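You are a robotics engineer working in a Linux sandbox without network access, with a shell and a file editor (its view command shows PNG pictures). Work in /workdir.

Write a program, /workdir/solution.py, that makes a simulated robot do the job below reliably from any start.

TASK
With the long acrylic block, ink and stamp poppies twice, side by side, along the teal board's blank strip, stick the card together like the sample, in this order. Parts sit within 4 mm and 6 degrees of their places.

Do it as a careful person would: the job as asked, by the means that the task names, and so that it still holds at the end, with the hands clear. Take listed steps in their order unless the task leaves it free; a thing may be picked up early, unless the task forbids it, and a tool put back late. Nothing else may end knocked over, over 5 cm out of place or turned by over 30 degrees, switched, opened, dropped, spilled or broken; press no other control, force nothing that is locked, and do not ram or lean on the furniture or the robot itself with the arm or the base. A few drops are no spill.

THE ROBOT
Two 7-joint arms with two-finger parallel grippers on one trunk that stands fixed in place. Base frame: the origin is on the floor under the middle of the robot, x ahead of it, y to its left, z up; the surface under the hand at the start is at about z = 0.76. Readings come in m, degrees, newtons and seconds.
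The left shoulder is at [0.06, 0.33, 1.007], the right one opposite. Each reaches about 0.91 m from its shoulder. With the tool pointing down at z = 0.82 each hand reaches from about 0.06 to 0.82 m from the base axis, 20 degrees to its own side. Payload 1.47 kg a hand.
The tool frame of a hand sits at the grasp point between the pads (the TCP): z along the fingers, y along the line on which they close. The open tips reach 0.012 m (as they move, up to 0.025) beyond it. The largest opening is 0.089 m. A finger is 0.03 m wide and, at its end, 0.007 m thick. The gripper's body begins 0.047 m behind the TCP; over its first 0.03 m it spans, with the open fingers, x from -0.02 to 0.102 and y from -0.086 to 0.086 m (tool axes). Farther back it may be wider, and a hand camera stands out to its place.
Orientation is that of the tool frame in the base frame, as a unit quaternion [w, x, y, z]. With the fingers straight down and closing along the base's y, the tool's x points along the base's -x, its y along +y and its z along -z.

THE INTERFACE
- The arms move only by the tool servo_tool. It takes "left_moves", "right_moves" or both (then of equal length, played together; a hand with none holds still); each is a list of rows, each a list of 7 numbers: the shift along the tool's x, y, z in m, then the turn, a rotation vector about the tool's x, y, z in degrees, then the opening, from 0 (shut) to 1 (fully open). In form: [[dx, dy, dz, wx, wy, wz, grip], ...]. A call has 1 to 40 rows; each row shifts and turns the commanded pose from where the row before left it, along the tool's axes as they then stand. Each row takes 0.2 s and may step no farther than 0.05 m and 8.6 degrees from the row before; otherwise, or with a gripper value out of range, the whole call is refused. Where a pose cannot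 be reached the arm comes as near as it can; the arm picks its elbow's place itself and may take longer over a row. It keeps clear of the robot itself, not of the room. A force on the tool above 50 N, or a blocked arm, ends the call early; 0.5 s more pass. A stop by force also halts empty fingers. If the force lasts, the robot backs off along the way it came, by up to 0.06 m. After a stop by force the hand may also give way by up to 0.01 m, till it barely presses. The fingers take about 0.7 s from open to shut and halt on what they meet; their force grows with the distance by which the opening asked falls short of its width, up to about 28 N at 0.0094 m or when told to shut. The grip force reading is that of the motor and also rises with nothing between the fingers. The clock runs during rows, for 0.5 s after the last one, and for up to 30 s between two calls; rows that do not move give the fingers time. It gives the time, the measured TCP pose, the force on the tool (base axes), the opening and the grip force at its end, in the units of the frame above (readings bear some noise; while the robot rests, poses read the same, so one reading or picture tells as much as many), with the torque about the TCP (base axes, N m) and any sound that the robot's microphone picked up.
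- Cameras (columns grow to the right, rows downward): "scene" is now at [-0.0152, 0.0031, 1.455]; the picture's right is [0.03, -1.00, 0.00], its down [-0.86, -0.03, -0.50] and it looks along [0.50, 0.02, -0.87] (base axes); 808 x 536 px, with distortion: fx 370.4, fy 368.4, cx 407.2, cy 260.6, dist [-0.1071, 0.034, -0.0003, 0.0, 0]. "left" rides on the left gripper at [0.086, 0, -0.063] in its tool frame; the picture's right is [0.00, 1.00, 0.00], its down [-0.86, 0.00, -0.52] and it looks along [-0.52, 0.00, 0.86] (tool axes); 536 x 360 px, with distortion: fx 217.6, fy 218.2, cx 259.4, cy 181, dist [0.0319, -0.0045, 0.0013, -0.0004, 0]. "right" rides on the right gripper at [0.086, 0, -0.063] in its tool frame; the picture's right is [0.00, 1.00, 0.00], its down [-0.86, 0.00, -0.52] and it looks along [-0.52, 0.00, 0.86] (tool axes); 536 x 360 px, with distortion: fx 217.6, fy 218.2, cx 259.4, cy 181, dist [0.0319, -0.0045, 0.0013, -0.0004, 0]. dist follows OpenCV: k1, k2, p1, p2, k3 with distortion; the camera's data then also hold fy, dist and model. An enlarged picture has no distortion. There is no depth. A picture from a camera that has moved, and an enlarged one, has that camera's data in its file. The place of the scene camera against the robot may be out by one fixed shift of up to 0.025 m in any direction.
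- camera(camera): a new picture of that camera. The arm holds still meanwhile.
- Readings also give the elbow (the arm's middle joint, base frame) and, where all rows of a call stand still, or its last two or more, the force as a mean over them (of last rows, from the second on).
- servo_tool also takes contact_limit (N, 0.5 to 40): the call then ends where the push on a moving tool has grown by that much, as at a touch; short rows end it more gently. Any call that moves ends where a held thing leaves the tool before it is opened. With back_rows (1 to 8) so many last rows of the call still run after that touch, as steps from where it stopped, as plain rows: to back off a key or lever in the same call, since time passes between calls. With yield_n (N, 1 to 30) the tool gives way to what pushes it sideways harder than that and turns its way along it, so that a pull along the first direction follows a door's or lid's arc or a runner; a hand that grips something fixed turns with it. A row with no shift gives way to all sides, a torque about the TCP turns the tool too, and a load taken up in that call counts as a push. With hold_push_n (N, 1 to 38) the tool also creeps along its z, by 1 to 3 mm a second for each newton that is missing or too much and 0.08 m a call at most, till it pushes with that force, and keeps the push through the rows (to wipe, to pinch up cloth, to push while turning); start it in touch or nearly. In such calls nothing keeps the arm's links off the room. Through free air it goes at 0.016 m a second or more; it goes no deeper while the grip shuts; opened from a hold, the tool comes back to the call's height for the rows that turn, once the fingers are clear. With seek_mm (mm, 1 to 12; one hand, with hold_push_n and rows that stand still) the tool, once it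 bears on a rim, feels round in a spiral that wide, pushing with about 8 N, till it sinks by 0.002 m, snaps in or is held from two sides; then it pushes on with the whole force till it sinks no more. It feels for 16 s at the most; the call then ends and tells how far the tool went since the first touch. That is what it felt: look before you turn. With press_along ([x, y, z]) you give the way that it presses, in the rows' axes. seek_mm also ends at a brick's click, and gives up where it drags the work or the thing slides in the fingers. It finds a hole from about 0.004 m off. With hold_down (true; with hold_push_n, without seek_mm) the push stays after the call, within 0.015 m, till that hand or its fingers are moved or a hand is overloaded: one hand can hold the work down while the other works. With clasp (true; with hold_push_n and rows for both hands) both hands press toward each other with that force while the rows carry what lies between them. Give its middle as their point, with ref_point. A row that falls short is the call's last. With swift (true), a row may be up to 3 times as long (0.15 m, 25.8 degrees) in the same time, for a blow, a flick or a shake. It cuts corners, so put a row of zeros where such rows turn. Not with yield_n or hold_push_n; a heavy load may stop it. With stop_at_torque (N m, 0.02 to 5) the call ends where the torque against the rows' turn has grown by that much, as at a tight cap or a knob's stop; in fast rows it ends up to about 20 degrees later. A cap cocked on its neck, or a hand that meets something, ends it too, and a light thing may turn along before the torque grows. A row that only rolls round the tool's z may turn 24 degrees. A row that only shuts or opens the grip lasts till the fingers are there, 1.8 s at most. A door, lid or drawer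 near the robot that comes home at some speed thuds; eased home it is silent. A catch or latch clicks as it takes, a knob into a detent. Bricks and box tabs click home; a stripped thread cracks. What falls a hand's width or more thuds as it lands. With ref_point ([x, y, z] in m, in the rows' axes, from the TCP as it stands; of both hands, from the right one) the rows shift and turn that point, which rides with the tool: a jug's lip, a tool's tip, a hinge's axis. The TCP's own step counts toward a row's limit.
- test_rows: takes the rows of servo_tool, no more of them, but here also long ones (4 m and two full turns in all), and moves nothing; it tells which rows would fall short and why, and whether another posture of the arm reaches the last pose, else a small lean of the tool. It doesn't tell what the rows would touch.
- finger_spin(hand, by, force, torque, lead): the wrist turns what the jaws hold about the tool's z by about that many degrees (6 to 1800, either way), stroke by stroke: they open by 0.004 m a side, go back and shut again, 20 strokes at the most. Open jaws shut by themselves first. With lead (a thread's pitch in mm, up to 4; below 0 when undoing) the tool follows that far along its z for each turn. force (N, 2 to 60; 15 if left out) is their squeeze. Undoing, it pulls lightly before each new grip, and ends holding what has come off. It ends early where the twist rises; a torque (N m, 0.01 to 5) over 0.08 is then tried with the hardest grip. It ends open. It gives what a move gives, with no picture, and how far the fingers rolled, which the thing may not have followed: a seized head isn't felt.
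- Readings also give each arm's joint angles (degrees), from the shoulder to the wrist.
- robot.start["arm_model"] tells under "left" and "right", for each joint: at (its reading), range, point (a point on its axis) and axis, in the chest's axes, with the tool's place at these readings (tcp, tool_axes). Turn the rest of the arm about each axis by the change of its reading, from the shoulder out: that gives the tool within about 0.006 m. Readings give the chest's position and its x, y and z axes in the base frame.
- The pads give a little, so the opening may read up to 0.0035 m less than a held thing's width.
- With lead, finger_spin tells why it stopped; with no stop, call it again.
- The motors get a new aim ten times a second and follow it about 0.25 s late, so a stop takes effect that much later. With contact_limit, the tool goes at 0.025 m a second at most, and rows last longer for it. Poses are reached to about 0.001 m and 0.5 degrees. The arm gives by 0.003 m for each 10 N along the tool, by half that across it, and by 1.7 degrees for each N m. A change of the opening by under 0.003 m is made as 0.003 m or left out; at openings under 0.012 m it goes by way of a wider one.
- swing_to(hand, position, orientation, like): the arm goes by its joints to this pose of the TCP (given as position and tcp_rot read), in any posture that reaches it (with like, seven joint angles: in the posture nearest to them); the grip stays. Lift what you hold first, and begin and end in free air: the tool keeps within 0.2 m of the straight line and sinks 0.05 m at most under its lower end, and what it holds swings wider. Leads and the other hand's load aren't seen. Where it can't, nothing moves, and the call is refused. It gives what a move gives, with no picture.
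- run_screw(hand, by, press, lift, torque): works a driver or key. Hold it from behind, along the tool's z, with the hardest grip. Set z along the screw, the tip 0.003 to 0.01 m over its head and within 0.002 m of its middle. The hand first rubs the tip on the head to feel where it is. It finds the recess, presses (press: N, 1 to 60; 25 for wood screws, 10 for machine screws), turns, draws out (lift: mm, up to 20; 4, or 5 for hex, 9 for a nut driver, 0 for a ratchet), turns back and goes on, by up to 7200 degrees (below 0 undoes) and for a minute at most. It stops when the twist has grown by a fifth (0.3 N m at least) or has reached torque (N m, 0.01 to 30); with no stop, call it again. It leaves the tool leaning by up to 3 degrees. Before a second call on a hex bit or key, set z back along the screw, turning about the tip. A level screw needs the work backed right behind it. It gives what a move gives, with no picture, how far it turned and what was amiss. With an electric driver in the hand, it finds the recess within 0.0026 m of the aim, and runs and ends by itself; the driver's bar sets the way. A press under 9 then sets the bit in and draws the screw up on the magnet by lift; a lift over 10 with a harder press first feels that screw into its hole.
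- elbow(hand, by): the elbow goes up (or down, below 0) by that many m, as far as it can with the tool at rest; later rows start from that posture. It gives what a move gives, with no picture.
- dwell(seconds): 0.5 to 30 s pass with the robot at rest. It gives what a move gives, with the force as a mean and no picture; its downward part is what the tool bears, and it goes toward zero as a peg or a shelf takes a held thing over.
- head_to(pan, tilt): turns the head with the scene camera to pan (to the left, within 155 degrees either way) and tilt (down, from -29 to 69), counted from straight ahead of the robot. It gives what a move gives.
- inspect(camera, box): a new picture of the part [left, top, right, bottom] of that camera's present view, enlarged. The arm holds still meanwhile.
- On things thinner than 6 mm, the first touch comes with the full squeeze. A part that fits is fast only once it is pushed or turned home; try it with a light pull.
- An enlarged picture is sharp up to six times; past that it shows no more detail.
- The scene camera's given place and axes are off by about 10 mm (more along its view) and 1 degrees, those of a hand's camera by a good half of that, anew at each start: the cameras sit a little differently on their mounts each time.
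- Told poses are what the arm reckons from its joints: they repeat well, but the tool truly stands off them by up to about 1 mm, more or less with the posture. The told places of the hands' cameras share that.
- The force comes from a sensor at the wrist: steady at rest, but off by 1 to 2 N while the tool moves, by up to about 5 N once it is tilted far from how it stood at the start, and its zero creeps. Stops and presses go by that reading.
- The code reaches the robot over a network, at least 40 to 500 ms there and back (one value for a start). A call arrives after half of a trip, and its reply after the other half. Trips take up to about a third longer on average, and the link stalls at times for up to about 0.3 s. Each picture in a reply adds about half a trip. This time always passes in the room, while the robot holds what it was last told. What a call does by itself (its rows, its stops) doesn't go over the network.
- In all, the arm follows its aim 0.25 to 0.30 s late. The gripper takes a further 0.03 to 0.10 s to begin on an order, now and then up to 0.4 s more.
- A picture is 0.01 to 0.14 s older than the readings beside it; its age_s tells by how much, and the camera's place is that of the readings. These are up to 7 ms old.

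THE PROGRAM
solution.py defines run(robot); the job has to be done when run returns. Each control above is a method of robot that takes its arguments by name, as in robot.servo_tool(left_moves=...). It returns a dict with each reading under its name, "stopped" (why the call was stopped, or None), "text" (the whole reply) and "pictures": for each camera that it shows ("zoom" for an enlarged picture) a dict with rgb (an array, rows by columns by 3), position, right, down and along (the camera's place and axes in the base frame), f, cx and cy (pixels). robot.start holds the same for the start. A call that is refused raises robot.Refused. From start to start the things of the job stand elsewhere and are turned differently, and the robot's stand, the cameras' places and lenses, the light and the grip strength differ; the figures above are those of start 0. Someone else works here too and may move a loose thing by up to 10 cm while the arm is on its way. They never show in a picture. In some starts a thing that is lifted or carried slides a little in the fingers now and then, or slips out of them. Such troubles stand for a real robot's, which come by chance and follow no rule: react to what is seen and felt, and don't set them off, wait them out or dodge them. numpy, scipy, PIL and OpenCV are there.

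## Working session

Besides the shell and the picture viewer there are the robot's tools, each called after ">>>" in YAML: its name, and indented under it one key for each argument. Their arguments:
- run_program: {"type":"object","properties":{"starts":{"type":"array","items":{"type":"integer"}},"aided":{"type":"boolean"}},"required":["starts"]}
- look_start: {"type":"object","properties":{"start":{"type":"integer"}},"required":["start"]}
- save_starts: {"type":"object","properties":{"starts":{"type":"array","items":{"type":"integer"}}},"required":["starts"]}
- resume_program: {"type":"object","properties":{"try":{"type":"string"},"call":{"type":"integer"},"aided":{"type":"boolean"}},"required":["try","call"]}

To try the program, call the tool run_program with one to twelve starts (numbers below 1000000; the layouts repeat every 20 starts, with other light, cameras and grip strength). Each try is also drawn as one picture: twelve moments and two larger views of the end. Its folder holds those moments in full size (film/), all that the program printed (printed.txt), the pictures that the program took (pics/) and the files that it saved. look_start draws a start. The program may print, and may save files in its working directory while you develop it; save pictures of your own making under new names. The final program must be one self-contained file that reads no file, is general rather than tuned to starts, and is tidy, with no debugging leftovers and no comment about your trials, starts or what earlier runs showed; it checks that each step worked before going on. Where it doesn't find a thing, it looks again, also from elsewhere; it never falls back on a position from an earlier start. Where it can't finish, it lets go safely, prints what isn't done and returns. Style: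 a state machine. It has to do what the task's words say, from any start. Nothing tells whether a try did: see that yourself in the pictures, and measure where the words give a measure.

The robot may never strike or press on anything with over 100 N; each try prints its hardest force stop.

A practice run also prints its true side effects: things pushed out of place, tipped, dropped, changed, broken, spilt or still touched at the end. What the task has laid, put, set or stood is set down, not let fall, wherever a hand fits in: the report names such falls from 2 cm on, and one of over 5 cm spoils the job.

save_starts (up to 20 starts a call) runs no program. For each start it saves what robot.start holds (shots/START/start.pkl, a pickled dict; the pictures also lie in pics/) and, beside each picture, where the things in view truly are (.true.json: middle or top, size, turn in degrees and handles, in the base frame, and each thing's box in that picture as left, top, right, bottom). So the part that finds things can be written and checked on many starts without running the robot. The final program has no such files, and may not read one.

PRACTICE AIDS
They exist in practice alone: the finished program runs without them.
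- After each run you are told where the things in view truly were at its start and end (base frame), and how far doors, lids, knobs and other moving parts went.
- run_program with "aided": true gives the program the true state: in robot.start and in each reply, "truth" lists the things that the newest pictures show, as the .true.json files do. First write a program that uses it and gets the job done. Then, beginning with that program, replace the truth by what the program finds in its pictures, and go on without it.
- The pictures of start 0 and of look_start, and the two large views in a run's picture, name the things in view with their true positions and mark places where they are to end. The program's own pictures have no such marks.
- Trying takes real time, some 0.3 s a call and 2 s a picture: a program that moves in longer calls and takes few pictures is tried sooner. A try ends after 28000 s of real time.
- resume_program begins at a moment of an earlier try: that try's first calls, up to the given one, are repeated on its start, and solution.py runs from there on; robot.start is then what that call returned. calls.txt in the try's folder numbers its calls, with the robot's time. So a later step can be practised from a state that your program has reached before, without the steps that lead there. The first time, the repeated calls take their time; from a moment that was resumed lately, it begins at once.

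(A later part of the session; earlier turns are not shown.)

View /tmp/a.png

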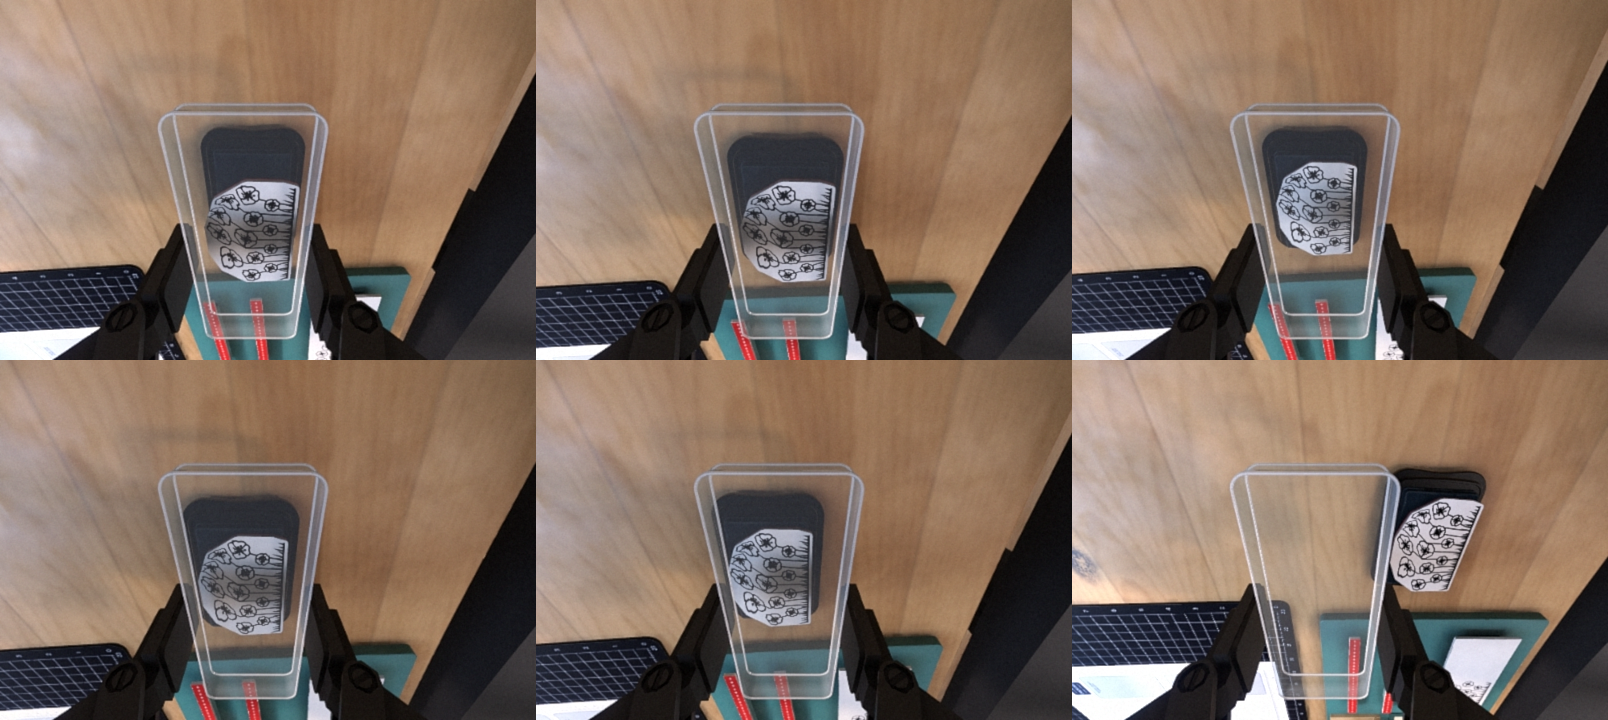

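```bash
cd /workdir && ls dev && cp dev/final_v74.py solution.py && wc -l dev/parts/* dev/final_v74.py && cat dev/build.sh && cat dev/exp41.py
```

```text
base.py
brief.sh
build.sh
cal10.py
cal_test.py
cam.py
cds.py
collect.py
core0.py
devopts.py
drops.sh
droptest.py
droptest2.py
ds.py
ed.py
exp1.py
exp10.py
exp11.py
exp12.py
exp13.py
exp14.py
exp15.py
exp2.py
exp20.py
exp21.py
exp22.py
exp23.py
exp24.py
exp25.py
exp26.py
exp3.py
exp30.py
exp31.py
exp32.py
exp33.py
exp34.py
exp35.py
exp4.py
exp40.py
exp41.py
exp5.py
exp6.py
exp7.py
exp8.py
exp9.py
explib.py
final_v74.py
geo1.py
geo2.py
judge.py
keep_dev.py
laid.sh
lib2.py
log.txt
mkexp.sh
mkres.sh
mont.py
ortho.py
parts
parts_v29
parts_v44
parts_v56
parts_v68
parts_v74
parts_v77
pics.py
resume_parts.py
resume_probe.py
resume_tilt.py
resume_tilt2.py
sol.py
stats.py
stop_after.py
sum.sh
t2.py
t3.py
t4.py
t5.py
t6.py
t_vis.py
tilt.py
tilt_hook.py
vis.py
wrap.py
   116 dev/parts/p1_geometry.py
   249 dev/parts/p2_vision.py
   142 dev/parts/p3_things.py
   199 dev/parts/p4_hand.py
   722 dev/parts/p5_job.py
  1369 dev/final_v74.py
  2797 total
#!/bin/bash
cd /workdir/dev
cat parts/p[1-5]_*.py > sol.py
if [ "$1" = final ]; then cp sol.py ../solution.py; else cat sol.py wrap.py > ../solution.py; fi
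python3 -c "import sol" && wc -l sol.py

out = open('exp.txt', 'w')
def log(*a): print(*a, file=out, flush=True)
def run(robot):
    h = Hand(robot, 'right'); h.opening = 0.0; h.yaw = -90; h.follow()
    def show(tag):
        T = robot.camera(camera='right').get('truth', [])
        log(tag, np.round(h.position * 1000, 1), h.read('force'), h.read('ft_torque'),
            [(t['name'][:9], [round(v * 1000) for v in t['centre']], round(t['yaw']), t.get('tilt')) for t in T if t['name'][:7] in ('poppy f', 'long ac', 'black i')])
    show('start'); z = h.position[2]
    h.shift((0, 0, 0.022)); show('quick lift')
    for k in range(3):
        h.shift((0, 0, -0.016)); h.touch(z - 0.005); show('touch'); h.press(14, 0.5); show('pressed')
        h.shift((0, 0, 0.022)); show('quick lift')
```

```bash
cd /workdir && cat dev/parts/p4*.py
```

```text
# ---------------------------------------------------------------- the hands

OPEN = 0.0888
GOOD_POSTURE = [25, -45, -50, 125, -35, 90, -110]
CAMERA_OUTLINE = rectangle(40, 50, (-82, 0))         # in the hand's frame
TIPS_OUTLINE = rectangle(12, 30)                     # the shut fingertips, closing along a
TIPS_EDGE = 4 * MM                                   # from their middle to the edge of their flat end ...
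TIPS_CORNER = 13 * MM                                # ... and to its corners
UPRIGHT = (0, 0)


class Setback(Exception):
    """A step did not work out; the job recovers and tries it again."""


def tip_reach(opening):
    """How far the fingertips stand beyond the TCP: they swing on links 55 mm long."""
    return 0.055 * np.sqrt(1 - (0.6448 - (OPEN - opening) / 0.11) ** 2) - 0.029


def downward(yaw, lean=UPRIGHT):
    """The tool's axes at this turn, leaning by so much about the two axes of the hand's flat frame."""
    return Rotation.from_euler('yxz', (180 + lean[1], lean[0], yaw), degrees=True)


class Hand:
    """An arm with its fingers pointing down. In the hand's flat frame they close along
    the second axis, and the camera rides on the negative side of the first."""

    def __init__(self, robot, side):
        self.robot, self.side = robot, side
        self.sign = 1 if side == 'left' else -1
        self.reading = robot.start
        self.fix, self.level = np.zeros(6), 0.0      # corrections of its camera and its heights
        self.card = None                             # the card's pose as this hand sees it
        self.tare, self.parked, self.leaning = np.zeros(3), False, UPRIGHT
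        self.opening, self.yaw = float(self.read('finger_gap')), 0.0
        self.follow()

    def read(self, name):
        return np.array(self.reading[f'{self.side}_{name}'], float)

    @property
    def position(self):
        return self.read('position') - (0, 0, self.level)

    @property
    def rotation(self):
        return Rotation.from_quat(np.roll(self.read('tcp_rot'), -1))

    @property
    def pose(self):
        x, y, _ = self.rotation.apply((-1, 0, 0))
        return Pose(self.position[:2], np.degrees(np.arctan2(y, x))).turned_towards(self.yaw, 360)

    @property
    def holding(self):
        return self.read('grasp_force') > 3 and self.read('finger_gap') > max(self.opening, 4 * MM)

    @property
    def push(self):
        """The force on the tool, over what it read before the last touch."""
        return self.read('force') - self.tare

    def follow(self):
        """Take the measured pose as the commanded one, as the robot does after a stop."""
        self.aim, self.axes, self.yaw = self.position, self.rotation, self.pose.yaw

    def row_to(self, aim, axes):
        back = self.axes.inv()
        row = [*back.apply(aim - self.aim), *(back * axes).as_rotvec(degrees=True), min(self.opening / OPEN, 1.0)]
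        self.aim, self.axes = aim, axes
        return [float(value) for value in row]

    def send(self, rows, **options):
        """Play rows; True if they ended at a touch that was asked for."""
        self.reading = self.robot.servo_tool(**{f'{self.side}_moves': rows}, **options)
        self.parked = False
        stopped = self.reading['stopped']
        if not stopped and np.linalg.norm(self.position - self.aim) < 0.015:
            return False
        self.follow()
        if stopped and 'contact_limit' in options and 'left the tool' not in stopped:
            return True
        raise Setback(stopped or f'the {self.side} arm fell short')

    def move(self, *waypoints, step=0.03):
        """Go in straight lines through (pose, height) waypoints; upright, unless a load was gripped leaning."""
        if self.leaning != UPRIGHT and not self.holding:
            self.lean(UPRIGHT)
        path = [np.r_[self.aim, self.yaw]]
        for pose, z in waypoints:
            goal = np.r_[pose.xy, z, pose.yaw]
            change = goal - path[-1]
            count = np.ceil(max(np.linalg.norm(change[:3]) / step, abs(change[3]) / 7, 1))
            path += list(np.linspace(path[-1], goal, int(count) + 1)[1:])
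        for first in range(1, len(path), 24):
            stretch = path[first:first + 24]
            self.yaw = stretch[-1][3]
            self.send([self.row_to(point[:3], downward(point[3], self.leaning)) for point in stretch])

    def shift(self, by, **options):
        """Move without turning."""
        count = int(max(1, np.ceil(np.linalg.norm(by) / 0.03)))
        return self.send([self.row_to(self.aim + np.asarray(by) / count, self.axes) for _ in range(count)], **options)

    def lean(self, angles):
        """Tilt about the fingertips, to these angles from upright."""
        reach = (0, 0, tip_reach(self.opening))
        tips = self.aim + self.axes.apply(reach)
        goal = downward(self.yaw, angles)
        halfway = Rotation.concatenate([self.axes, goal]).mean()
        self.leaning = self.leaning if angles == UPRIGHT else angles
        self.send([self.row_to(tips - axes.apply(reach), axes) for axes in (halfway, goal)])
        self.leaning = angles

    def rise_to(self, z):
        if self.aim[2] < z - MM:
            self.shift((0, 0, z - self.aim[2]))

    def set_opening(self, opening):
        self.opening = min(opening, OPEN)
        self.shift((0, 0, 0))

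    def fly(self, pose, z, opening=None):
        """Go to a pose over the top of everything, unless it is close by."""
        cruise = max(z, self.aim[2], 0 if self.pose.close_to(pose, 0.02, 20) else TRAVEL_Z)
        self.rise_to(cruise)
        self.opening = self.opening if opening is None else min(opening, OPEN)
        self.move((pose, cruise), (pose, z), step=0.04)

    def settle(self, pose, z):
        """Go to a pose and make up for what the joints lag behind."""
        for _ in range(4):
            self.move((pose, z))
            lag, twist = self.position - self.aim, (self.rotation * self.axes.inv()).as_rotvec()
            if np.abs(lag).max() < 0.4 * MM and np.degrees(np.abs(twist).max()) < 0.3:
                return
            self.aim, self.axes = self.aim + 0.7 * lag, Rotation.from_rotvec(0.7 * twist) * self.axes

    def touch(self, lowest):
        """Sink gently to the height lowest; True if the hand met something on the way."""
        self.tare = self.read('force')
        for _ in range(3):
            if not self.shift((0, 0, lowest - self.aim[2]), contact_limit=2.0):
                return False
            if self.push[2] > 0.25:
                break
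        return True

    def press(self, force, seconds, rest=0.0):
        """From a touch, push down without dragging what lies beneath; then ease off to rest below the touch."""
        end = self.aim - (0, 0, rest)
        for _ in range(10):
            if self.push[2] > 0.92 * force:
                break
            self.shift(MM * np.r_[0.12 * self.push[:2], -0.3 * min(force - self.push[2], 5)])
        else:
            raise Setback('nothing bore the push')
        self.reading = self.robot.dwell(seconds=seconds)
        self.send([self.row_to(self.aim + (end - self.aim) / left, self.axes) for left in (3, 2, 1)])

    def dab(self, force):
        """From just above something, push it briefly with this force and rise again; True if it bore the push."""
        down, up = [-3] + [-0.4] * 22, [0, 3, 3]
        rows = [self.row_to(self.aim + (0, 0, step * MM), self.axes) for step in down + up]
        without_touch = self.aim[2]
        self.send(rows, contact_limit=force, back_rows=len(up))
        self.follow()
        return self.position[2] > without_touch + 2 * MM

    def park(self):
        """Lift the hand and swing it aside, into a posture that suits the whole job."""
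        if self.parked:
            return
        with suppress(Setback):
            self.rise_to(TRAVEL_Z)
        with suppress(Setback):
            self.move((Pose((0.35, 0.25 * self.sign), self.yaw), 1.08), step=0.04)
        position, yaw = [0.35, 0.5 * self.sign, 1.08], 90.0 * self.sign
        self.reading = self.robot.swing_to(hand=self.side, position=position, like=GOOD_POSTURE,
                                           orientation=np.roll(downward(yaw).as_quat(), 1).tolist())
        self.yaw, self.parked, self.leaning = yaw, True, UPRIGHT
        self.follow()

    def look(self):
        """A view from this hand's camera, without its fingers."""
        picture = self.robot.camera(camera=self.side)['pictures'][self.side]
        view = View({**picture, 'position': np.subtract(picture['position'], (0, 0, self.level))}, self.fix)
        gap = self.read('finger_gap')
        tip = tip_reach(gap)
        finger = np.array([(x, y, z) for half, thick, z in ((0.014, 0.009, tip), (0.018, 0.016, tip - 0.03),
                                                            (0.02, 0.03, -0.06))
                           for x in (-half, half) for y in (gap / 2, gap / 2 + thick)])
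        for side in (1, -1):
            view.hide(self.position + self.rotation.apply(finger * (1, side, 1)))
        return view
```

```bash
cd /workdir && sed -n 1,380p dev/parts/p5_job.py
```

```text
# ---------------------------------------------------------------- the job

INK_FORCE, STAMP_FORCE, STICK_FORCE = 14.0, 20.0, 7.0
BLOCK_CARRY_Z = 0.80     # heights of a carried thing's base: low, in case it slips out
PART_CARRY_Z = 0.7875
GAP = 1.8 * MM           # left between neighbours, so that none comes to lie on another's edge
TOLERANCE = 4 * MM, 6    # of a place, in distance and turn
LEAN = 8.0               # of a hand that presses a part on: a finger's edge clings less than the flat tips
PINCH_LEAN = 12.0        # of a hand that takes a part off a flat top: the fingers' corners reach under its edge ...
PINCH_SINK = 2.6 * MM    # ... and are kept down by aiming so much deeper
WIPE = 3 * MM            # the fingertips slide this far to come off a part that clings to them
SUPPORTS = (TABLE_Z, BOARD_Z, CARD_Z, CARD_Z + PAPER, STAND_Z, STAND_Z + PAPER)
MOST_PICKS, MOST_NUDGES, MOST_WIPES, MOST_SETBACKS, MOST_STAMPINGS = 8, 6, 6, 8, 4


class State(Enum):
    SURVEY = auto()          # arms aside; find board, ink pad and block
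    CALIBRATE = auto()       # each hand measures its camera and its height on the card
    FIND = auto()            # look at the thing in turn and decide what it needs
    PICK = auto()
    INK = auto()
    STAMP = auto()
    CHECK_PRINT = auto()
    PUT_BACK = auto()        # the block
    LAY = auto()             # a part
    BRUSH = auto()           # off a neighbour's edge
    NUDGE = auto()           # into its place
    PRESS = auto()
    WIPE_OFF = auto()        # the fingertips from a part that clings to them
    NEXT = auto()
    RECOVER = auto()
    FINISH = auto()
    DONE = auto()


class Job:
    """Each state is the method of its name and returns the next state; a Setback leads to RECOVER."""

    def __init__(self, robot):
        self.robot = robot
        self.left, self.right = Hand(robot, 'left'), Hand(robot, 'right')
        self.card_pattern = Pattern(pale, CARD_OUTLINE, 8 * MM, 0.5 * MM, least=0.45)
        self.print_pattern = print_pattern()
        self.block = self.pad = self.strip = self.block_home = self.label_photo = None
        self.parts, self.to_do = [], []
        self.calibrated = False
        self.block_step = State.INK                  # what comes next with the block in hand
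        self.prints = self.stampings = self.setbacks = 0
        self.flaws = []

    def run(self):
        state = State.SURVEY
        while state is not State.DONE:
            try:
                state = getattr(self, state.name.lower())()
            except (Setback, self.robot.Refused) as trouble:
                print(f'{state.name.lower()}: {trouble}')
                self.setbacks += 1
                if state is State.FINISH:
                    break
                state = State.RECOVER if self.setbacks <= MOST_SETBACKS else State.FINISH
        self.report()

    @property
    def thing(self):
        return self.to_do[0]

    # ------------------------------------------------------------ states

    def survey(self):
        for hand in (self.left, self.right):
            hand.park()
        card = self.find_board()
        self.left.card = self.right.card = card
        self.parts = card_parts(card, self.left, self.right)
        self.strip = self.parts[0]
        beside_board = card * spot(150, -370)
        self.block = Thing('acrylic block', self.right, label_pattern(), BLOCK_OUTLINE, 360, beside_board,
                           TABLE_Z, face=LABEL_Z - TABLE_Z, thickness=0.02, bite=16 * MM)
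        self.pad = Thing('ink pad', self.right, Pattern(navy, FELT_OUTLINE, 5 * MM), FELT_OUTLINE, 180,
                         beside_board, TABLE_Z, 0.0125)
        self.to_do = [self.block] + self.parts
        for thing in (self.block, self.pad):
            self.search_with_head(thing)
        return State.CALIBRATE

    def calibrate(self):
        rough = self.right.card
        self.calibrate_hand(self.left)
        self.left.park()
        self.right.card = self.left.card
        self.calibrate_hand(self.right)
        for part in self.parts:
            part.pose = part.hand.card * part.stand
        for thing in (self.block, self.pad):
            thing.pose = self.right.card * rough.inverse() * thing.pose
        self.locate(self.pad)
        self.calibrated = True
        return State.FIND

    def find(self):
        thing = self.thing
        self.other_hand().park()
        view = self.locate(thing)
        if thing is self.block:
            if self.block_home is None:
                self.block_home, self.label_photo = thing.pose, photo_pattern(view, LABEL_OUTLINE, thing.pose, LABEL_Z)
            at_home = thing.pose.close_to(self.block_home, 0.035, 15) and thing.base == TABLE_Z
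            return State.NEXT if self.prints == len(PRINT_PLACES) and at_home else State.PICK
        if thing is self.strip and thing.pattern.colour is white:
            self.judge_prints(view)
            thing.pattern = photo_pattern(view, thing.outline, thing.pose, thing.base + thing.face)
        if self.card_has_moved(thing.hand, view):
            return State.FIND
        if thing.stuck:
            if not self.in_place(thing, *TOLERANCE):
                self.flaws.append(f'the {thing.name} is stuck off its place')
            return State.NEXT
        if not self.in_place(thing, 15 * MM, 36 if thing.slack == 0 else 10):
            return State.PICK
        gap = clearance(thing.pose.at(thing.outline), self.stuck_outlines(thing.hand, thing.place_z))
        if gap < GAP / 2 and not thing.brushed and thing is not self.strip:
            return State.BRUSH
        straight = min(4.0, np.degrees(4.4 * MM / np.ptp(thing.outline[:, 1])))
        return State.PRESS if self.in_place(thing, 3 * MM, straight) else State.NUDGE

    def pick(self):
        thing, hand = self.thing, self.thing.hand
        if thing.picks >= MOST_PICKS:
            return State.FINISH
        thing.picks += 1
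        pose = self.best_grip(thing)[0]
        thing.failed_grips.append(pose)
        pinch = thing.thickness == PAPER and (thing.base < STAND_Z or len(thing.failed_grips) > 1)
        top = thing.base + thing.thickness + tip_reach(thing.width)      # the hand's height with the tips at its top
        hand.fly(pose, top + 0.02, self.opening_for(thing))
        if pinch:
            top += 2 * MM
            hand.settle(pose * Pose((-0.8 * TIPS_CORNER, 0)), top + 6 * MM)
            hand.lean((0, PINCH_LEAN))
            pose = hand.pose
        else:
            hand.settle(pose, top + 5 * MM)
        if hand.touch(top - thing.bite):
            swing = tip_reach(thing.width) - tip_reach(hand.opening)     # the tips sink as they close
            if hand.position[2] + swing > top - (12 * MM if thing is self.block else -MM):
                raise Setback(f'the fingers landed on something at the {thing.name}')
            hand.shift((0, 0, swing - pinch * PINCH_SINK))
        hand.set_opening(0 if thing is self.block else thing.width - 4 * MM)
        if not hand.holding:
            raise Setback(f'the fingers missed the {thing.name}')
        thing.failed_grips.clear()
        thing.held, thing.hang = pose.inverse() * thing.pose, hand.position[2] - thing.base
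        thing.brushed, thing.nudges = False, 0
        if self.block_step is State.STAMP:
            self.block_step = State.INK
        self.measure_grip(thing)
        if pinch:
            self.lift_alone(thing)
        hand.rise_to(self.carry_height(thing))
        return self.use_for(thing)

    def ink(self):
        self.locate(self.pad)
        felt = self.pad.pose.turned_towards(self.right.card.yaw, 180)
        for a in (2.5, -2.5):    # the felt is hardly larger than the stamp
            self.set_stamp_on(felt * spot(a, 0), FELT_Z)
            if self.block.hang - tip_reach(self.block.width) > 10 * MM:
                self.release(self.block, FELT_Z)     # it has slid down: take it anew while the pad bears it
                return State.FIND
            self.right.press(INK_FORCE, 0.5)
        self.block_step = State.STAMP
        return self.block_step

    def stamp(self):
        self.locate(self.strip)
        self.set_stamp_on(self.strip.pose * PRINT_PLACES[self.prints], self.strip.base + PAPER)
        self.block_step = State.CHECK_PRINT
        self.stampings += 1
        self.right.press(STAMP_FORCE, 1.5)
        return self.block_step

    def check_print(self):
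        self.go_beside(self.pad)
        view = self.head_view(self.strip.pose, 0.12)
        strip, _ = self.strip.find_in(view, self.strip.pose, self.strip.base, 0.05, 10)
        if strip is None:
            raise Setback('the strip is out of sight')
        place = strip * PRINT_PLACES[self.prints]
        if match(view, self.print_pattern, place, self.strip.base + PAPER, 12 * MM, 8)[1] >= self.print_pattern.least:
            self.prints += 1
        elif self.stampings >= MOST_STAMPINGS:
            return State.FINISH
        self.block_step = State.INK if self.prints < len(PRINT_PLACES) else State.PUT_BACK
        return self.block_step

    def put_back(self):
        hand, block = self.right, self.block
        for a, b in ((0, 0), (30, 0), (-30, 0), (0, 30), (0, -30)):
            self.bring_block(self.block_home * spot(a, b), TABLE_Z + 0.02)
            if hand.touch(TABLE_Z + block.hang - 5 * MM) and hand.position[2] - block.hang < TABLE_Z + 4 * MM:
                self.release(block, TABLE_Z)
                return State.FIND
        raise Setback('there is no room for the block')

    def lay(self):
        part, hand = self.thing, self.thing.hand
        hover = part.place_z + 7 * MM + part.depth
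        self.carry(part, hand.card * part.place)
        hand.move((self.hand_pose(part, hand.card * part.place), hover))
        if self.card_has_moved(hand, self.look_past_load(hand)):
            return State.LAY
        pose = self.hand_pose(part, self.aim_for(part))
        hand.fly(pose, hover)
        hand.settle(pose, hover)
        self.check_held(part)
        if self.finger_room(part, hand.pose, self.stuck_outlines(hand)) < 5 * MM:
            hand.touch(CARD_Z + PAPER + MM + part.depth)             # the tips stay off the stuck parts
        elif not hand.touch(part.place_z + part.depth - 3 * MM):
            raise Setback(f'the {part.name} met nothing at its place')
        self.release(part, part.place_z)
        return State.FIND

    def brush(self):
        """Pass the fingertips from the neighbours over the part's edge: should it lean on them, it drops off."""
        part = self.thing
        outward = np.sign(part.place.xy[0] - self.strip.place.xy[0])
        part.brushed = True
        for b in part.ends:
            start = np.array((-outward * (part.width / 2 + 11 * MM), b))
            self.sweep(part.pose.at(start), part.pose.at(start + (outward * 8 * MM, 0)), CARD_Z + PAPER + 1.2 * MM)
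        return State.FIND

    def nudge(self):
        """Push the part to its place with the side of the fingertips, from where it stands out most."""
        part, hand = self.thing, self.thing.hand
        part.nudges += 1
        aim = self.aim_for(part)
        off = aim.inverse() * part.pose.turned_towards(aim.yaw, part.symmetry or 1)
        reach = part.outline.max(axis=0) + TIPS_OUTLINE.max(axis=0)
        neighbours = self.stuck_outlines(hand, part.place_z)
        on_neighbour = clearance(part.pose.at(part.outline), neighbours) < -MM
        pushes = [(off.at((0, b)), np.array((1, 0))) for b in part.ends] + [(off.xy, np.array((0, 1)))]
        for point, axis in sorted(pushes, key=lambda push: -abs(push[0] @ push[1])):
            error, side = abs(point @ axis), axis * np.sign(point @ axis)
            start, end = point + side * (reach + 4 * MM), point + side * (reach - error)
            room = clearance(aim.at(start + TIPS_OUTLINE), neighbours) > MM
            if error > MM and (room or on_neighbour) and part.nudges <= MOST_NUDGES:
                self.sweep(aim.at(start), aim.at(end), (part.base if room else part.place_z + PAPER) + 0.8 * MM)
                part.pose = Pose((part.pose.xy + aim.xy) / 2, part.pose.yaw)
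                return State.FIND
        return State.PRESS if self.in_place(part, *TOLERANCE) else State.PICK

    def press(self):
        part, hand = self.thing, self.thing.hand
        for b in part.press_spots:
            self.poise(hand, part.pose.at((0, b * MM)) + rot2(hand.card.yaw) @ (TIPS_EDGE, 0))
            hand.lean((-LEAN * np.sign(wrap(hand.yaw - hand.card.yaw)), 0))
            marks = self.marks_around(part)
            if not hand.dab(STICK_FORCE):
                raise Setback(f'the fingertips met nothing at the {part.name}')
            if not self.stays_behind(part, marks):
                return State.WIPE_OFF
        part.stuck = True
        return State.FIND

    def wipe_off(self):
        """Set what clings to the fingertips down again, and slide them off it."""
        part, hand = self.thing, self.thing.hand
        part.wipes += 1
        top = part.base + part.thickness + tip_reach(0)
        hand.shift((0, 0, top + 4 * MM - hand.aim[2]))
        if not hand.touch(top - 3 * MM):
            raise Setback(f'the fingertips met nothing at the {part.name}')
        hand.press(STICK_FORCE, 0.5, rest=0.6 * MM)
        for _ in range(3):
            hand.shift(lift(rot2(hand.card.yaw) @ (0, (-1) ** part.wipes * WIPE / 3), 0))
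        if part.wipes > MOST_WIPES:
            return State.FINISH
        marks = self.marks_around(part)
        hand.shift((0, 0, 6 * MM))
        return State.FIND if self.stays_behind(part, marks) else State.WIPE_OFF

    def next(self):
        self.to_do.pop(0)
        self.setbacks = 0
        if not self.to_do:
            return State.FINISH
        self.thing.stuck = False
        return State.FIND

    def recover(self):
        if not self.calibrated:
            return State.SURVEY
        thing, hand = self.thing, self.thing.hand
        if thing.held is not None:
            if hand.holding:
                hand.rise_to(self.carry_height(thing))
                return self.use_for(thing)
            thing.pose, thing.held = hand.pose * thing.held, None
        elif hand.holding:
            hand.set_opening(self.opening_for(thing))
        hand.rise_to(self.look_height(thing))
        self.other_hand().park()
        if self.setbacks > 2:
            hand.park()
        self.search(thing)
        return State.FIND

    def finish(self):
        if self.to_do and self.thing.held is not None and self.thing.hand.holding:
            thing = self.thing
            if thing is self.block:
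                thing.hand.move((self.hand_pose(thing, self.block_home), self.carry_height(thing)))
            thing.hand.touch(TABLE_Z + thing.depth - 3 * MM)
            self.release(thing, thing.hand.position[2] - thing.hang)
        for hand in (self.left, self.right):
            hand.park()
        return State.DONE

    def report(self):
        undone = [f'print {number} is missing' for number in range(self.prints + 1, len(PRINT_PLACES) + 1)]
        if self.block in self.to_do and self.block.picks:
            undone.append('the block may not be back in its place')
        undone += [f'the {part.name} is not stuck on' for part in self.parts if not part.stuck]
        undone += self.flaws
        print('Not done: ' + '; '.join(undone) + '.' if undone else 'The card is stamped and stuck together.')

    # ------------------------------------------------------------ finding things

    def find_board(self):
        """The card's rough pose, from the teal board in the head's picture."""
        pattern = Pattern(teal, BOARD_OUTLINE, 24 * MM, 3 * MM, least=0.5)
        for pan, tilt in ((None, None), (0, 60), (20, 50), (-20, 50)):
            if pan is not None:
                self.robot.head_to(pan=pan, tilt=tilt)
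            view = View(self.robot.camera(camera='scene')['pictures']['scene'])
            card, quality = match(view, pattern, Pose((0.45, 0)), BOARD_Z, 0.35, 30)
            if quality >= pattern.least:
                return card
        raise Setback('the teal board is not in sight')

    def calibrate_hand(self, hand):
        """Feel the card's height, then fit the camera's mount to views of the card from three sides."""
        hand.fly(hand.card * spot(0, 0, 90 * hand.sign), 1.0, OPEN)
        card, quality = match(hand.look(), self.card_pattern, hand.card, CARD_Z, 0.08, 10)
        if quality < self.card_pattern.least:
            raise Setback('the card is not in sight')
        z = CARD_Z + tip_reach(0)
        hand.fly(card * spot(-10, 0, 90 * hand.sign), z + 0.025, 0)
        if not hand.touch(z - 0.02):
            raise Setback('the card was not felt')
        hand.level += hand.position[2] - z
        hand.follow()
        hand.rise_to(z + 0.02)
        sightings = []
        for turn, z in ((90, 0.85), (90, 0.935), (170, 0.935), (10, 0.935)):
            hand.fly(card * spot(-10, 0, turn * hand.sign), z, OPEN)
            view = View(hand.look().picture)
            pose, quality = match(view, self.card_pattern, card, CARD_Z, 0.05, 10)
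            if quality >= self.card_pattern.least:
                sightings.append((view, pose))
        fix, card, agreement = fit_camera(sightings) if len(sightings) >= 3 else (None, None, 0)
        if agreement < 0.6:
            raise Setback('the views of the card do not agree')
        hand.fix, hand.card = fix, card

    def card_has_moved(self, hand, view):
        """Over the card, bring its pose up to date from a view; True if it was far off."""
        old = hand.card
        if depth_in(CARD_OUTLINE, old.local(hand.pose.xy)) < 0:
            return False
        for part in self.parts:
            if part.held is None:
                self.hide_part(view, hand, part)
        card = fit_card(view, old) or self.seek_card(hand)
        for either in (self.left, self.right):
            either.card = card * old.inverse() * either.card
        for part in self.parts:
            if part is not self.thing:
```

```bash
cd /workdir && sed -n 380,722p dev/parts/p5_job.py
```

```text
            if part is not self.thing:
                part.pose = card * old.inverse() * part.pose
        return not card.close_to(old, 4 * MM, 3)

    def seek_card(self, hand):
        """Find the card anew, from high above."""
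        card = hand.card
        for reach, turn in ((0.12, 30), (0.02, 5)):
            hand.fly(card * spot(-10, 0, 90 * hand.sign), TRAVEL_Z)
            view = self.look_past_load(hand)
            card, quality = match(view, self.card_pattern, card, CARD_Z, reach, turn)
        if quality < self.card_pattern.least:
            raise Setback('the card is not in sight')
        return fit_card(view, card) or card

    def head_view(self, pose, half):
        """An enlarged picture from the head of the square around a pose."""
        whole = View(self.robot.camera(camera='scene')['pictures']['scene'])
        corners = whole.project(lift(pose.xy + rectangle(2, 2) / MM * half, BOARD_Z))
        size = np.array(whole.clear.shape[::-1])
        low = np.clip(corners.min(axis=0), 0, size - 40)
        box = [int(value) for value in (*low, *np.clip(corners.max(axis=0), low + 40, size))]
        return View(self.robot.inspect(camera='scene', box=box)['pictures']['zoom'])

    def look_past_load(self, hand):
        """A view from a hand, without the thing that it carries."""
        view, load, z = hand.look(), self.thing, hand.position[2]
        if load.held is not None:
            view.hide(prism((hand.pose * load.held).at(1.05 * load.outline), z - load.depth,
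                            z - load.hang + load.thickness))
        return view

    def look_for(self, thing):
        return self.hide_lookalikes(self.look_past_load(thing.hand), thing)

    def hide_lookalikes(self, view, thing):
        if thing.place is not None:
            for part in self.parts:
                if part is not thing and part.pattern.colour is thing.pattern.colour:
                    self.hide_part(view, thing.hand, part)
        return view

    def hide_part(self, view, hand, part):
        view.hide(prism(self.seen_by(hand, part).at(part.outline), part.base, part.base + part.thickness))

    def locate(self, thing):
        """Bring a thing's pose up to date from close by; returns the view that shows it."""
        for _ in range(4):
            if self.block.held is not None:
                self.go_beside(thing)
            else:
                thing.hand.fly(self.best_grip(thing)[0], self.look_height(thing), self.opening_for(thing))
            view = self.look_for(thing)
            pose, _ = thing.find_in(view, thing.pose, thing.base, 0.03, 12)
            if pose is None:
                self.search(thing)
                continue
            as_expected = pose.close_to(thing.pose, 6 * MM, 8)
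            thing.pose = pose
            if as_expected:
                return view
            self.measure_base(thing)
        raise Setback(f'the {thing.name} is not seen clearly')

    def search(self, thing):
        """Look for a thing from above, from several sides, and at last with the head."""
        hand, last = thing.hand, thing.pose
        yaw = hand.yaw if self.block.held is not None else hand.card.yaw + 90 * hand.sign
        supports = (TABLE_Z,) if thing is self.pad else (TABLE_Z, CARD_Z, STAND_Z)
        for a, back in ((0, 0.03), (0.04, 0.11), (0.04, -0.06)):
            hand.fly(Pose(last.xy + (a, 0), yaw) * Pose((-back, 0)), TRAVEL_Z)
            if self.spot_in(self.look_for(thing), thing, last, 0.13, supports):
                break
        else:
            hand.park()
            self.search_with_head(thing)
        self.measure_base(thing)

    def search_with_head(self, thing):
        for x, y in ((0, 0), (0.2, 0), (0, -0.25), (0, 0.25), (0.2, -0.25), (0.2, 0.25)):
            middle = Pose(thing.pose.xy + (x, y), thing.pose.yaw)
            view = self.hide_lookalikes(self.head_view(middle, 0.2), thing)
            if self.spot_in(view, thing, middle, 0.2, (thing.base,)):
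                return
        raise Setback(f'the {thing.name} is nowhere in sight')

    def spot_in(self, view, thing, middle, reach, supports):
        """Search a wide area of a view, at any turn; True if the thing is there."""
        easel = thing.hand.card.at(EASEL_OUTLINE)
        view.hide(prism(easel, BOARD_Z, EASEL_Z))
        finds = [(*thing.find_in(view, middle, base, reach, 180), base) for base in supports]
        pose, _, base = max(finds, key=lambda find: find[1])
        if pose is None or depth_in(easel, pose.xy) > -15 * MM:
            return False
        thing.pose, thing.base = pose, base
        return True

    def measure_base(self, thing):
        """Find what a thing lies on: at its true height, views from two sides agree on its place."""
        if thing is self.pad:
            return
        hand, views = thing.hand, []
        for side in (1, -1):
            if self.block.held is not None:
                self.go_beside(thing, 20 * MM * (side - 1))
            else:
                grip = self.best_grip(thing)[0]
                hand.fly(grip * spot(-20, 0) if side < 0 else grip * spot(20, 0), thing.base + 0.12)
            views.append(self.look_for(thing))
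        finds = []
        for base in (base for base in SUPPORTS if base > self.floor_under(thing) - MM):
            (first, quality), (second, other) = (thing.find_in(view, thing.pose, base, 0.03, 12) for view in views)
            if first and second:
                finds.append((first.distance(second) / MM - 5 * (quality + other), base, second))
        if finds:
            _, thing.base, thing.pose = min(finds, key=lambda find: find[0])

    def measure_grip(self, thing):
        """See how a thing sits in the fingers that have just closed on it; their pads set a part's turn."""
        if thing is self.block:
            return self.watch_block()
        hand = thing.hand
        pose, _ = thing.find_in(self.hide_lookalikes(hand.look(), thing), hand.pose * thing.held, thing.base, 8 * MM, 12)
        if pose is not None:
            thing.held = Pose(hand.pose.local(pose.xy), thing.held.yaw)

    def watch_block(self):
        """See how the block sits now; its label's size in the picture tells how far it has slid."""
        hand, block = self.right, self.block
        self.check_held(block)
        view, near = hand.look(), hand.pose * block.held

        def fit(hang):
            return *match(view, self.label_photo, near, hand.position[2] - hang + block.face, 0.014, 6), hang

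        best = fit(block.hang)
        for step in (MM, -MM):
            while (other := fit(best[2] + step))[1] > best[1] + 0.002:
                best = other
        if best[1] >= self.label_photo.least:
            block.held, block.hang = hand.pose.inverse() * best[0], best[2]

    def check_held(self, thing):
        if not thing.hand.holding:
            raise Setback(f'the {thing.name} slipped out')

    def judge_prints(self, view):
        for number, place in enumerate(PRINT_PLACES, 1):
            place = self.strip.pose * place
            found, _ = match(view, self.print_pattern, place, self.strip.base + PAPER, 12 * MM, 8)
            if not found.close_to(place, *TOLERANCE):
                self.flaws.append(f'print {number} is off its place')

    # ------------------------------------------------------------ planning

    def other_hand(self):
        return self.left if self.thing.hand is self.right else self.right

    def use_for(self, thing):
        """The state that goes on with a thing in the hand."""
        return self.block_step if thing is self.block else State.LAY

    def seen_by(self, hand, part):
        return hand.card * part.hand.card.inverse() * part.pose

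    def in_place(self, part, distance, degrees):
        place = part.hand.card * part.place
        return part.pose.close_to(place, distance, degrees if part.symmetry else 180, part.symmetry or 360)

    def opening_for(self, thing):
        return OPEN if thing is self.block else thing.width + 12 * MM

    def look_height(self, thing):
        return max(thing.base, BOARD_Z) + 0.058

    def carry_height(self, thing):
        return thing.depth + max(BLOCK_CARRY_Z if thing is self.block else PART_CARRY_Z, thing.base + 8 * MM)

    def stuck_outlines(self, hand, level=CARD_Z):
        """The outlines of the stuck parts that stand above a level."""
        return [self.seen_by(hand, part).at(part.outline) for part in self.parts
                if part.stuck and part.base + part.thickness > level + MM]

    def floor_under(self, thing):
        """The highest level that is sure to lie under a thing's middle."""
        card = thing.hand.card
        levels = [(card.at(BOARD_OUTLINE), BOARD_Z), (card.at(CARD_OUTLINE), CARD_Z)]
        levels += [(outline, CARD_Z + PAPER) for outline in self.stuck_outlines(thing.hand) if not thing.stuck]
        return max((z for outline, z in levels if depth_in(outline, thing.pose.xy) > 4 * MM), default=TABLE_Z)

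    def finger_room(self, thing, pose, outlines):
        """How far the fingertips beside a thing stay from these outlines, with the hand at this pose."""
        across = thing.width / 2 / MM + 7
        return min(clearance(pose.at(rectangle(30, 12, (0, side * across))), outlines) for side in (1, -1))

    def best_grip(self, thing):
        """The hand's pose for taking a thing, and the room that its fingers have there."""
        hand = thing.hand
        others = [part for part in self.parts if part is not thing]
        in_the_way = [self.seen_by(hand, part).at(part.outline) for part in others
                      if part.base + part.face > thing.base + MM]
        if thing.base < STAND_Z or thing.failed_grips:
            in_the_way += [(hand.card * part.stand).at((0.75, 0.9) * part.outline) for part in self.parts]
        if thing.base < BRACKET_Z - MM or thing.failed_grips:
            in_the_way += [hand.card.at(outline) for outline in BRACKET_OUTLINES]
        choices = []
        for grip in thing.grips():
            pose = (thing.pose * grip).turned_towards(162 * hand.sign, 360)
            if not 35 <= hand.sign * pose.yaw <= 290:
                continue
            room = self.finger_room(thing, pose, in_the_way)
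            from_easel = clearance(pose.at(CAMERA_OUTLINE), [hand.card.at(EASEL_OUTLINE)])
            failures = sum(pose.close_to(failed, 12 * MM, 15) for failed in thing.failed_grips)
            merit = (min(room, MM) + 3 * min(from_easel, 6 * MM) - 2 * MM * failures
                     - 0.05 * np.linalg.norm(grip.xy) - 0.002 * MM * abs(pose.yaw - 90 * hand.sign))
            choices.append((merit, pose, room))
        return max(choices, key=lambda choice: choice[0])[1:]

    def aim_for(self, part):
        """The part's place, eased away from the neighbours that are stuck already."""
        hand = part.hand
        place = hand.card * part.place
        if part.beneath:
            return Pose((place.xy + part.beneath.pose.xy) / 2, place.yaw)
        neighbours = self.stuck_outlines(hand)
        changes = [(a, 0, yaw) for a in np.arange(-1.75, 2, 0.25) for yaw in (-1, -0.5, 0, 0.5, 1)]
        poses = [place * spot(*change) for change in sorted(changes, key=lambda change: np.dot((1, 0, 0.3), np.abs(change)))]
        return max(poses, key=lambda pose: round(min(clearance(pose.at(part.outline), neighbours), GAP), 4))

    def hand_pose(self, thing, pose):
        """Where the hand has to be for the thing in it to have this pose."""
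        return (pose * thing.held.inverse()).turned_towards(162 * thing.hand.sign, 360)

    # ------------------------------------------------------------ handling

    def go_beside(self, thing, farther=0.0):
        """With the block in hand, go where the camera sees past it to a thing."""
        hand = self.right
        over = self.hand_pose(self.block, Pose(thing.pose.xy, hand.card.yaw))
        aside = (0.09 if thing is self.pad else 0.07) + farther
        hand.rise_to(self.carry_height(self.block))
        hand.move((Pose(over.at((5 * MM, 0)) + rot2(hand.card.yaw) @ (aside, 0), over.yaw),
                   self.carry_height(self.block)))

    def carry(self, thing, pose):
        """Carry a thing low over a pose."""
        hand, z = thing.hand, self.carry_height(thing)
        hand.rise_to(z)
        goal = self.hand_pose(thing, pose)
        here, there = hand.card.inverse() * hand.pose, hand.card.inverse() * goal
        if thing is not self.block and abs(here.xy[1] - there.xy[1]) > 0.03:
            hand.move(*((hand.card * Pose((thing.lane * MM, end.xy[1]), end.yaw), z) for end in (here, there)))
        hand.move((goal, z))

    def bring_block(self, pose, base):
        """Carry the block over a pose, and lower it to base until it is seen to hang just there."""
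        hand, block = self.right, self.block
        self.carry(block, pose)
        self.watch_block()
        for _ in range(3):
            hang = block.hang
            hand.settle(self.hand_pose(block, pose), base + block.depth)
            self.watch_block()
            if abs(block.hang - hang) < 1.5 * MM and (hand.pose * block.held).close_to(pose, 1 * MM, 1.5):
                break

    def set_stamp_on(self, pose, level):
        """Lower the stamp straight down until it touches what lies at this pose and level."""
        self.bring_block(pose, level + 6 * MM)
        if not self.right.touch(level + self.block.hang - 4 * MM):
            raise Setback('the stamp met nothing')

    def poise(self, hand, xy):
        """Bring the shut fingertips over a point of the card, just clear of the parts, without swinging the camera round."""
        if hand.opening > 0:
            hand.set_opening(0)
        pose = Pose(xy, hand.card.yaw + 90).turned_towards(hand.yaw, 180)
        z = self.thing.base + self.thing.thickness + 6 * MM + tip_reach(0)
        hand.rise_to(z)
        hand.settle(pose, z)

    def sweep(self, start, end, level):
        """Move the shut fingertips gently from start to end at this level, unless something is in their way."""
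        hand = self.thing.hand
        self.poise(hand, start)
        if not hand.touch(level + tip_reach(0)):
            hand.shift(lift(end - start, 0), contact_limit=3.0)
            hand.shift(lift(2 * MM * (start - end) / np.linalg.norm(start - end), 0))

    def marks_around(self, part):
        """How the card looks around the fingertips that are over a part."""
        hand, corner = part.hand, CARD_OUTLINE.max(axis=0)
        around = np.clip(hand.card.local(hand.pose.xy) + rectangle(70, 70), -corner, corner)
        return photo_pattern(hand.look(), around, hand.card, CARD_Z + PAPER)

    def stays_behind(self, part, marks):
        """With the fingertips just raised from a part: True if neither the card nor the part comes up with them."""
        hand = part.hand
        view = hand.look()
        resting, *lifted = (match(view, marks, hand.card, CARD_Z + PAPER + rise * MM, 0.7 * MM, 0)[1]
                            for rise in (0, 3, 4.5, 6))
        if resting < max(lifted):
            return False
        hand.rise_to(self.look_height(part))
        view, rise = self.look_for(part), hand.position[2] - tip_reach(0) - part.base - part.thickness
        resting, lifted = (part.find_in(view, part.pose, base, 8 * MM, 6)[1] for base in (part.base, part.base + rise))
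        return resting > max(lifted, 0.5)

    def lift_alone(self, part):
        """Lift a part gently off a flat top; put it down again if it is held fast or the card comes up with it."""
        hand, low = part.hand, part.hand.position[2]
        held_fast = hand.shift((0, 0, self.carry_height(part) - hand.aim[2]), contact_limit=15.0)
        if held_fast or not self.card_stays(part, hand.position[2] - low):
            hand.touch(low - MM)
            self.release(part, part.base)
            if self.strip.stuck and self.strip not in self.to_do:
                self.to_do.insert(1, self.strip)     # it may have come loose
            raise Setback(f'the {part.name} does not come up alone')

    def card_stays(self, part, rise):
        """With a part just lifted by rise: True unless the card or its strip is seen to have risen too."""
        hand = part.hand
        if clearance(part.pose.at(part.outline), [hand.card.at(CARD_OUTLINE)]) > 0:
            return True
        view = self.look_past_load(hand)
        layers = [(self.card_pattern, hand.card, CARD_Z)]
        if self.strip.stuck:
            layers.append((self.strip.pattern, self.seen_by(hand, self.strip), CARD_Z + PAPER))
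        for pattern, pose, z in layers:
            resting, *lifted = (match(view, pattern, pose, z + share * rise, 4 * MM, 2)[1] for share in (0, 0.5, 1))
            if resting < max(lifted) - 0.02:
                return False
        return True

    def release(self, thing, base):
        hand = thing.hand
        thing.pose, thing.base, thing.held = hand.pose * thing.held, base, None
        hand.set_opening(OPEN if thing is self.block else thing.width + 8 * MM)
        hand.rise_to(self.look_height(thing))


def run(robot):
    Job(robot).run()
```

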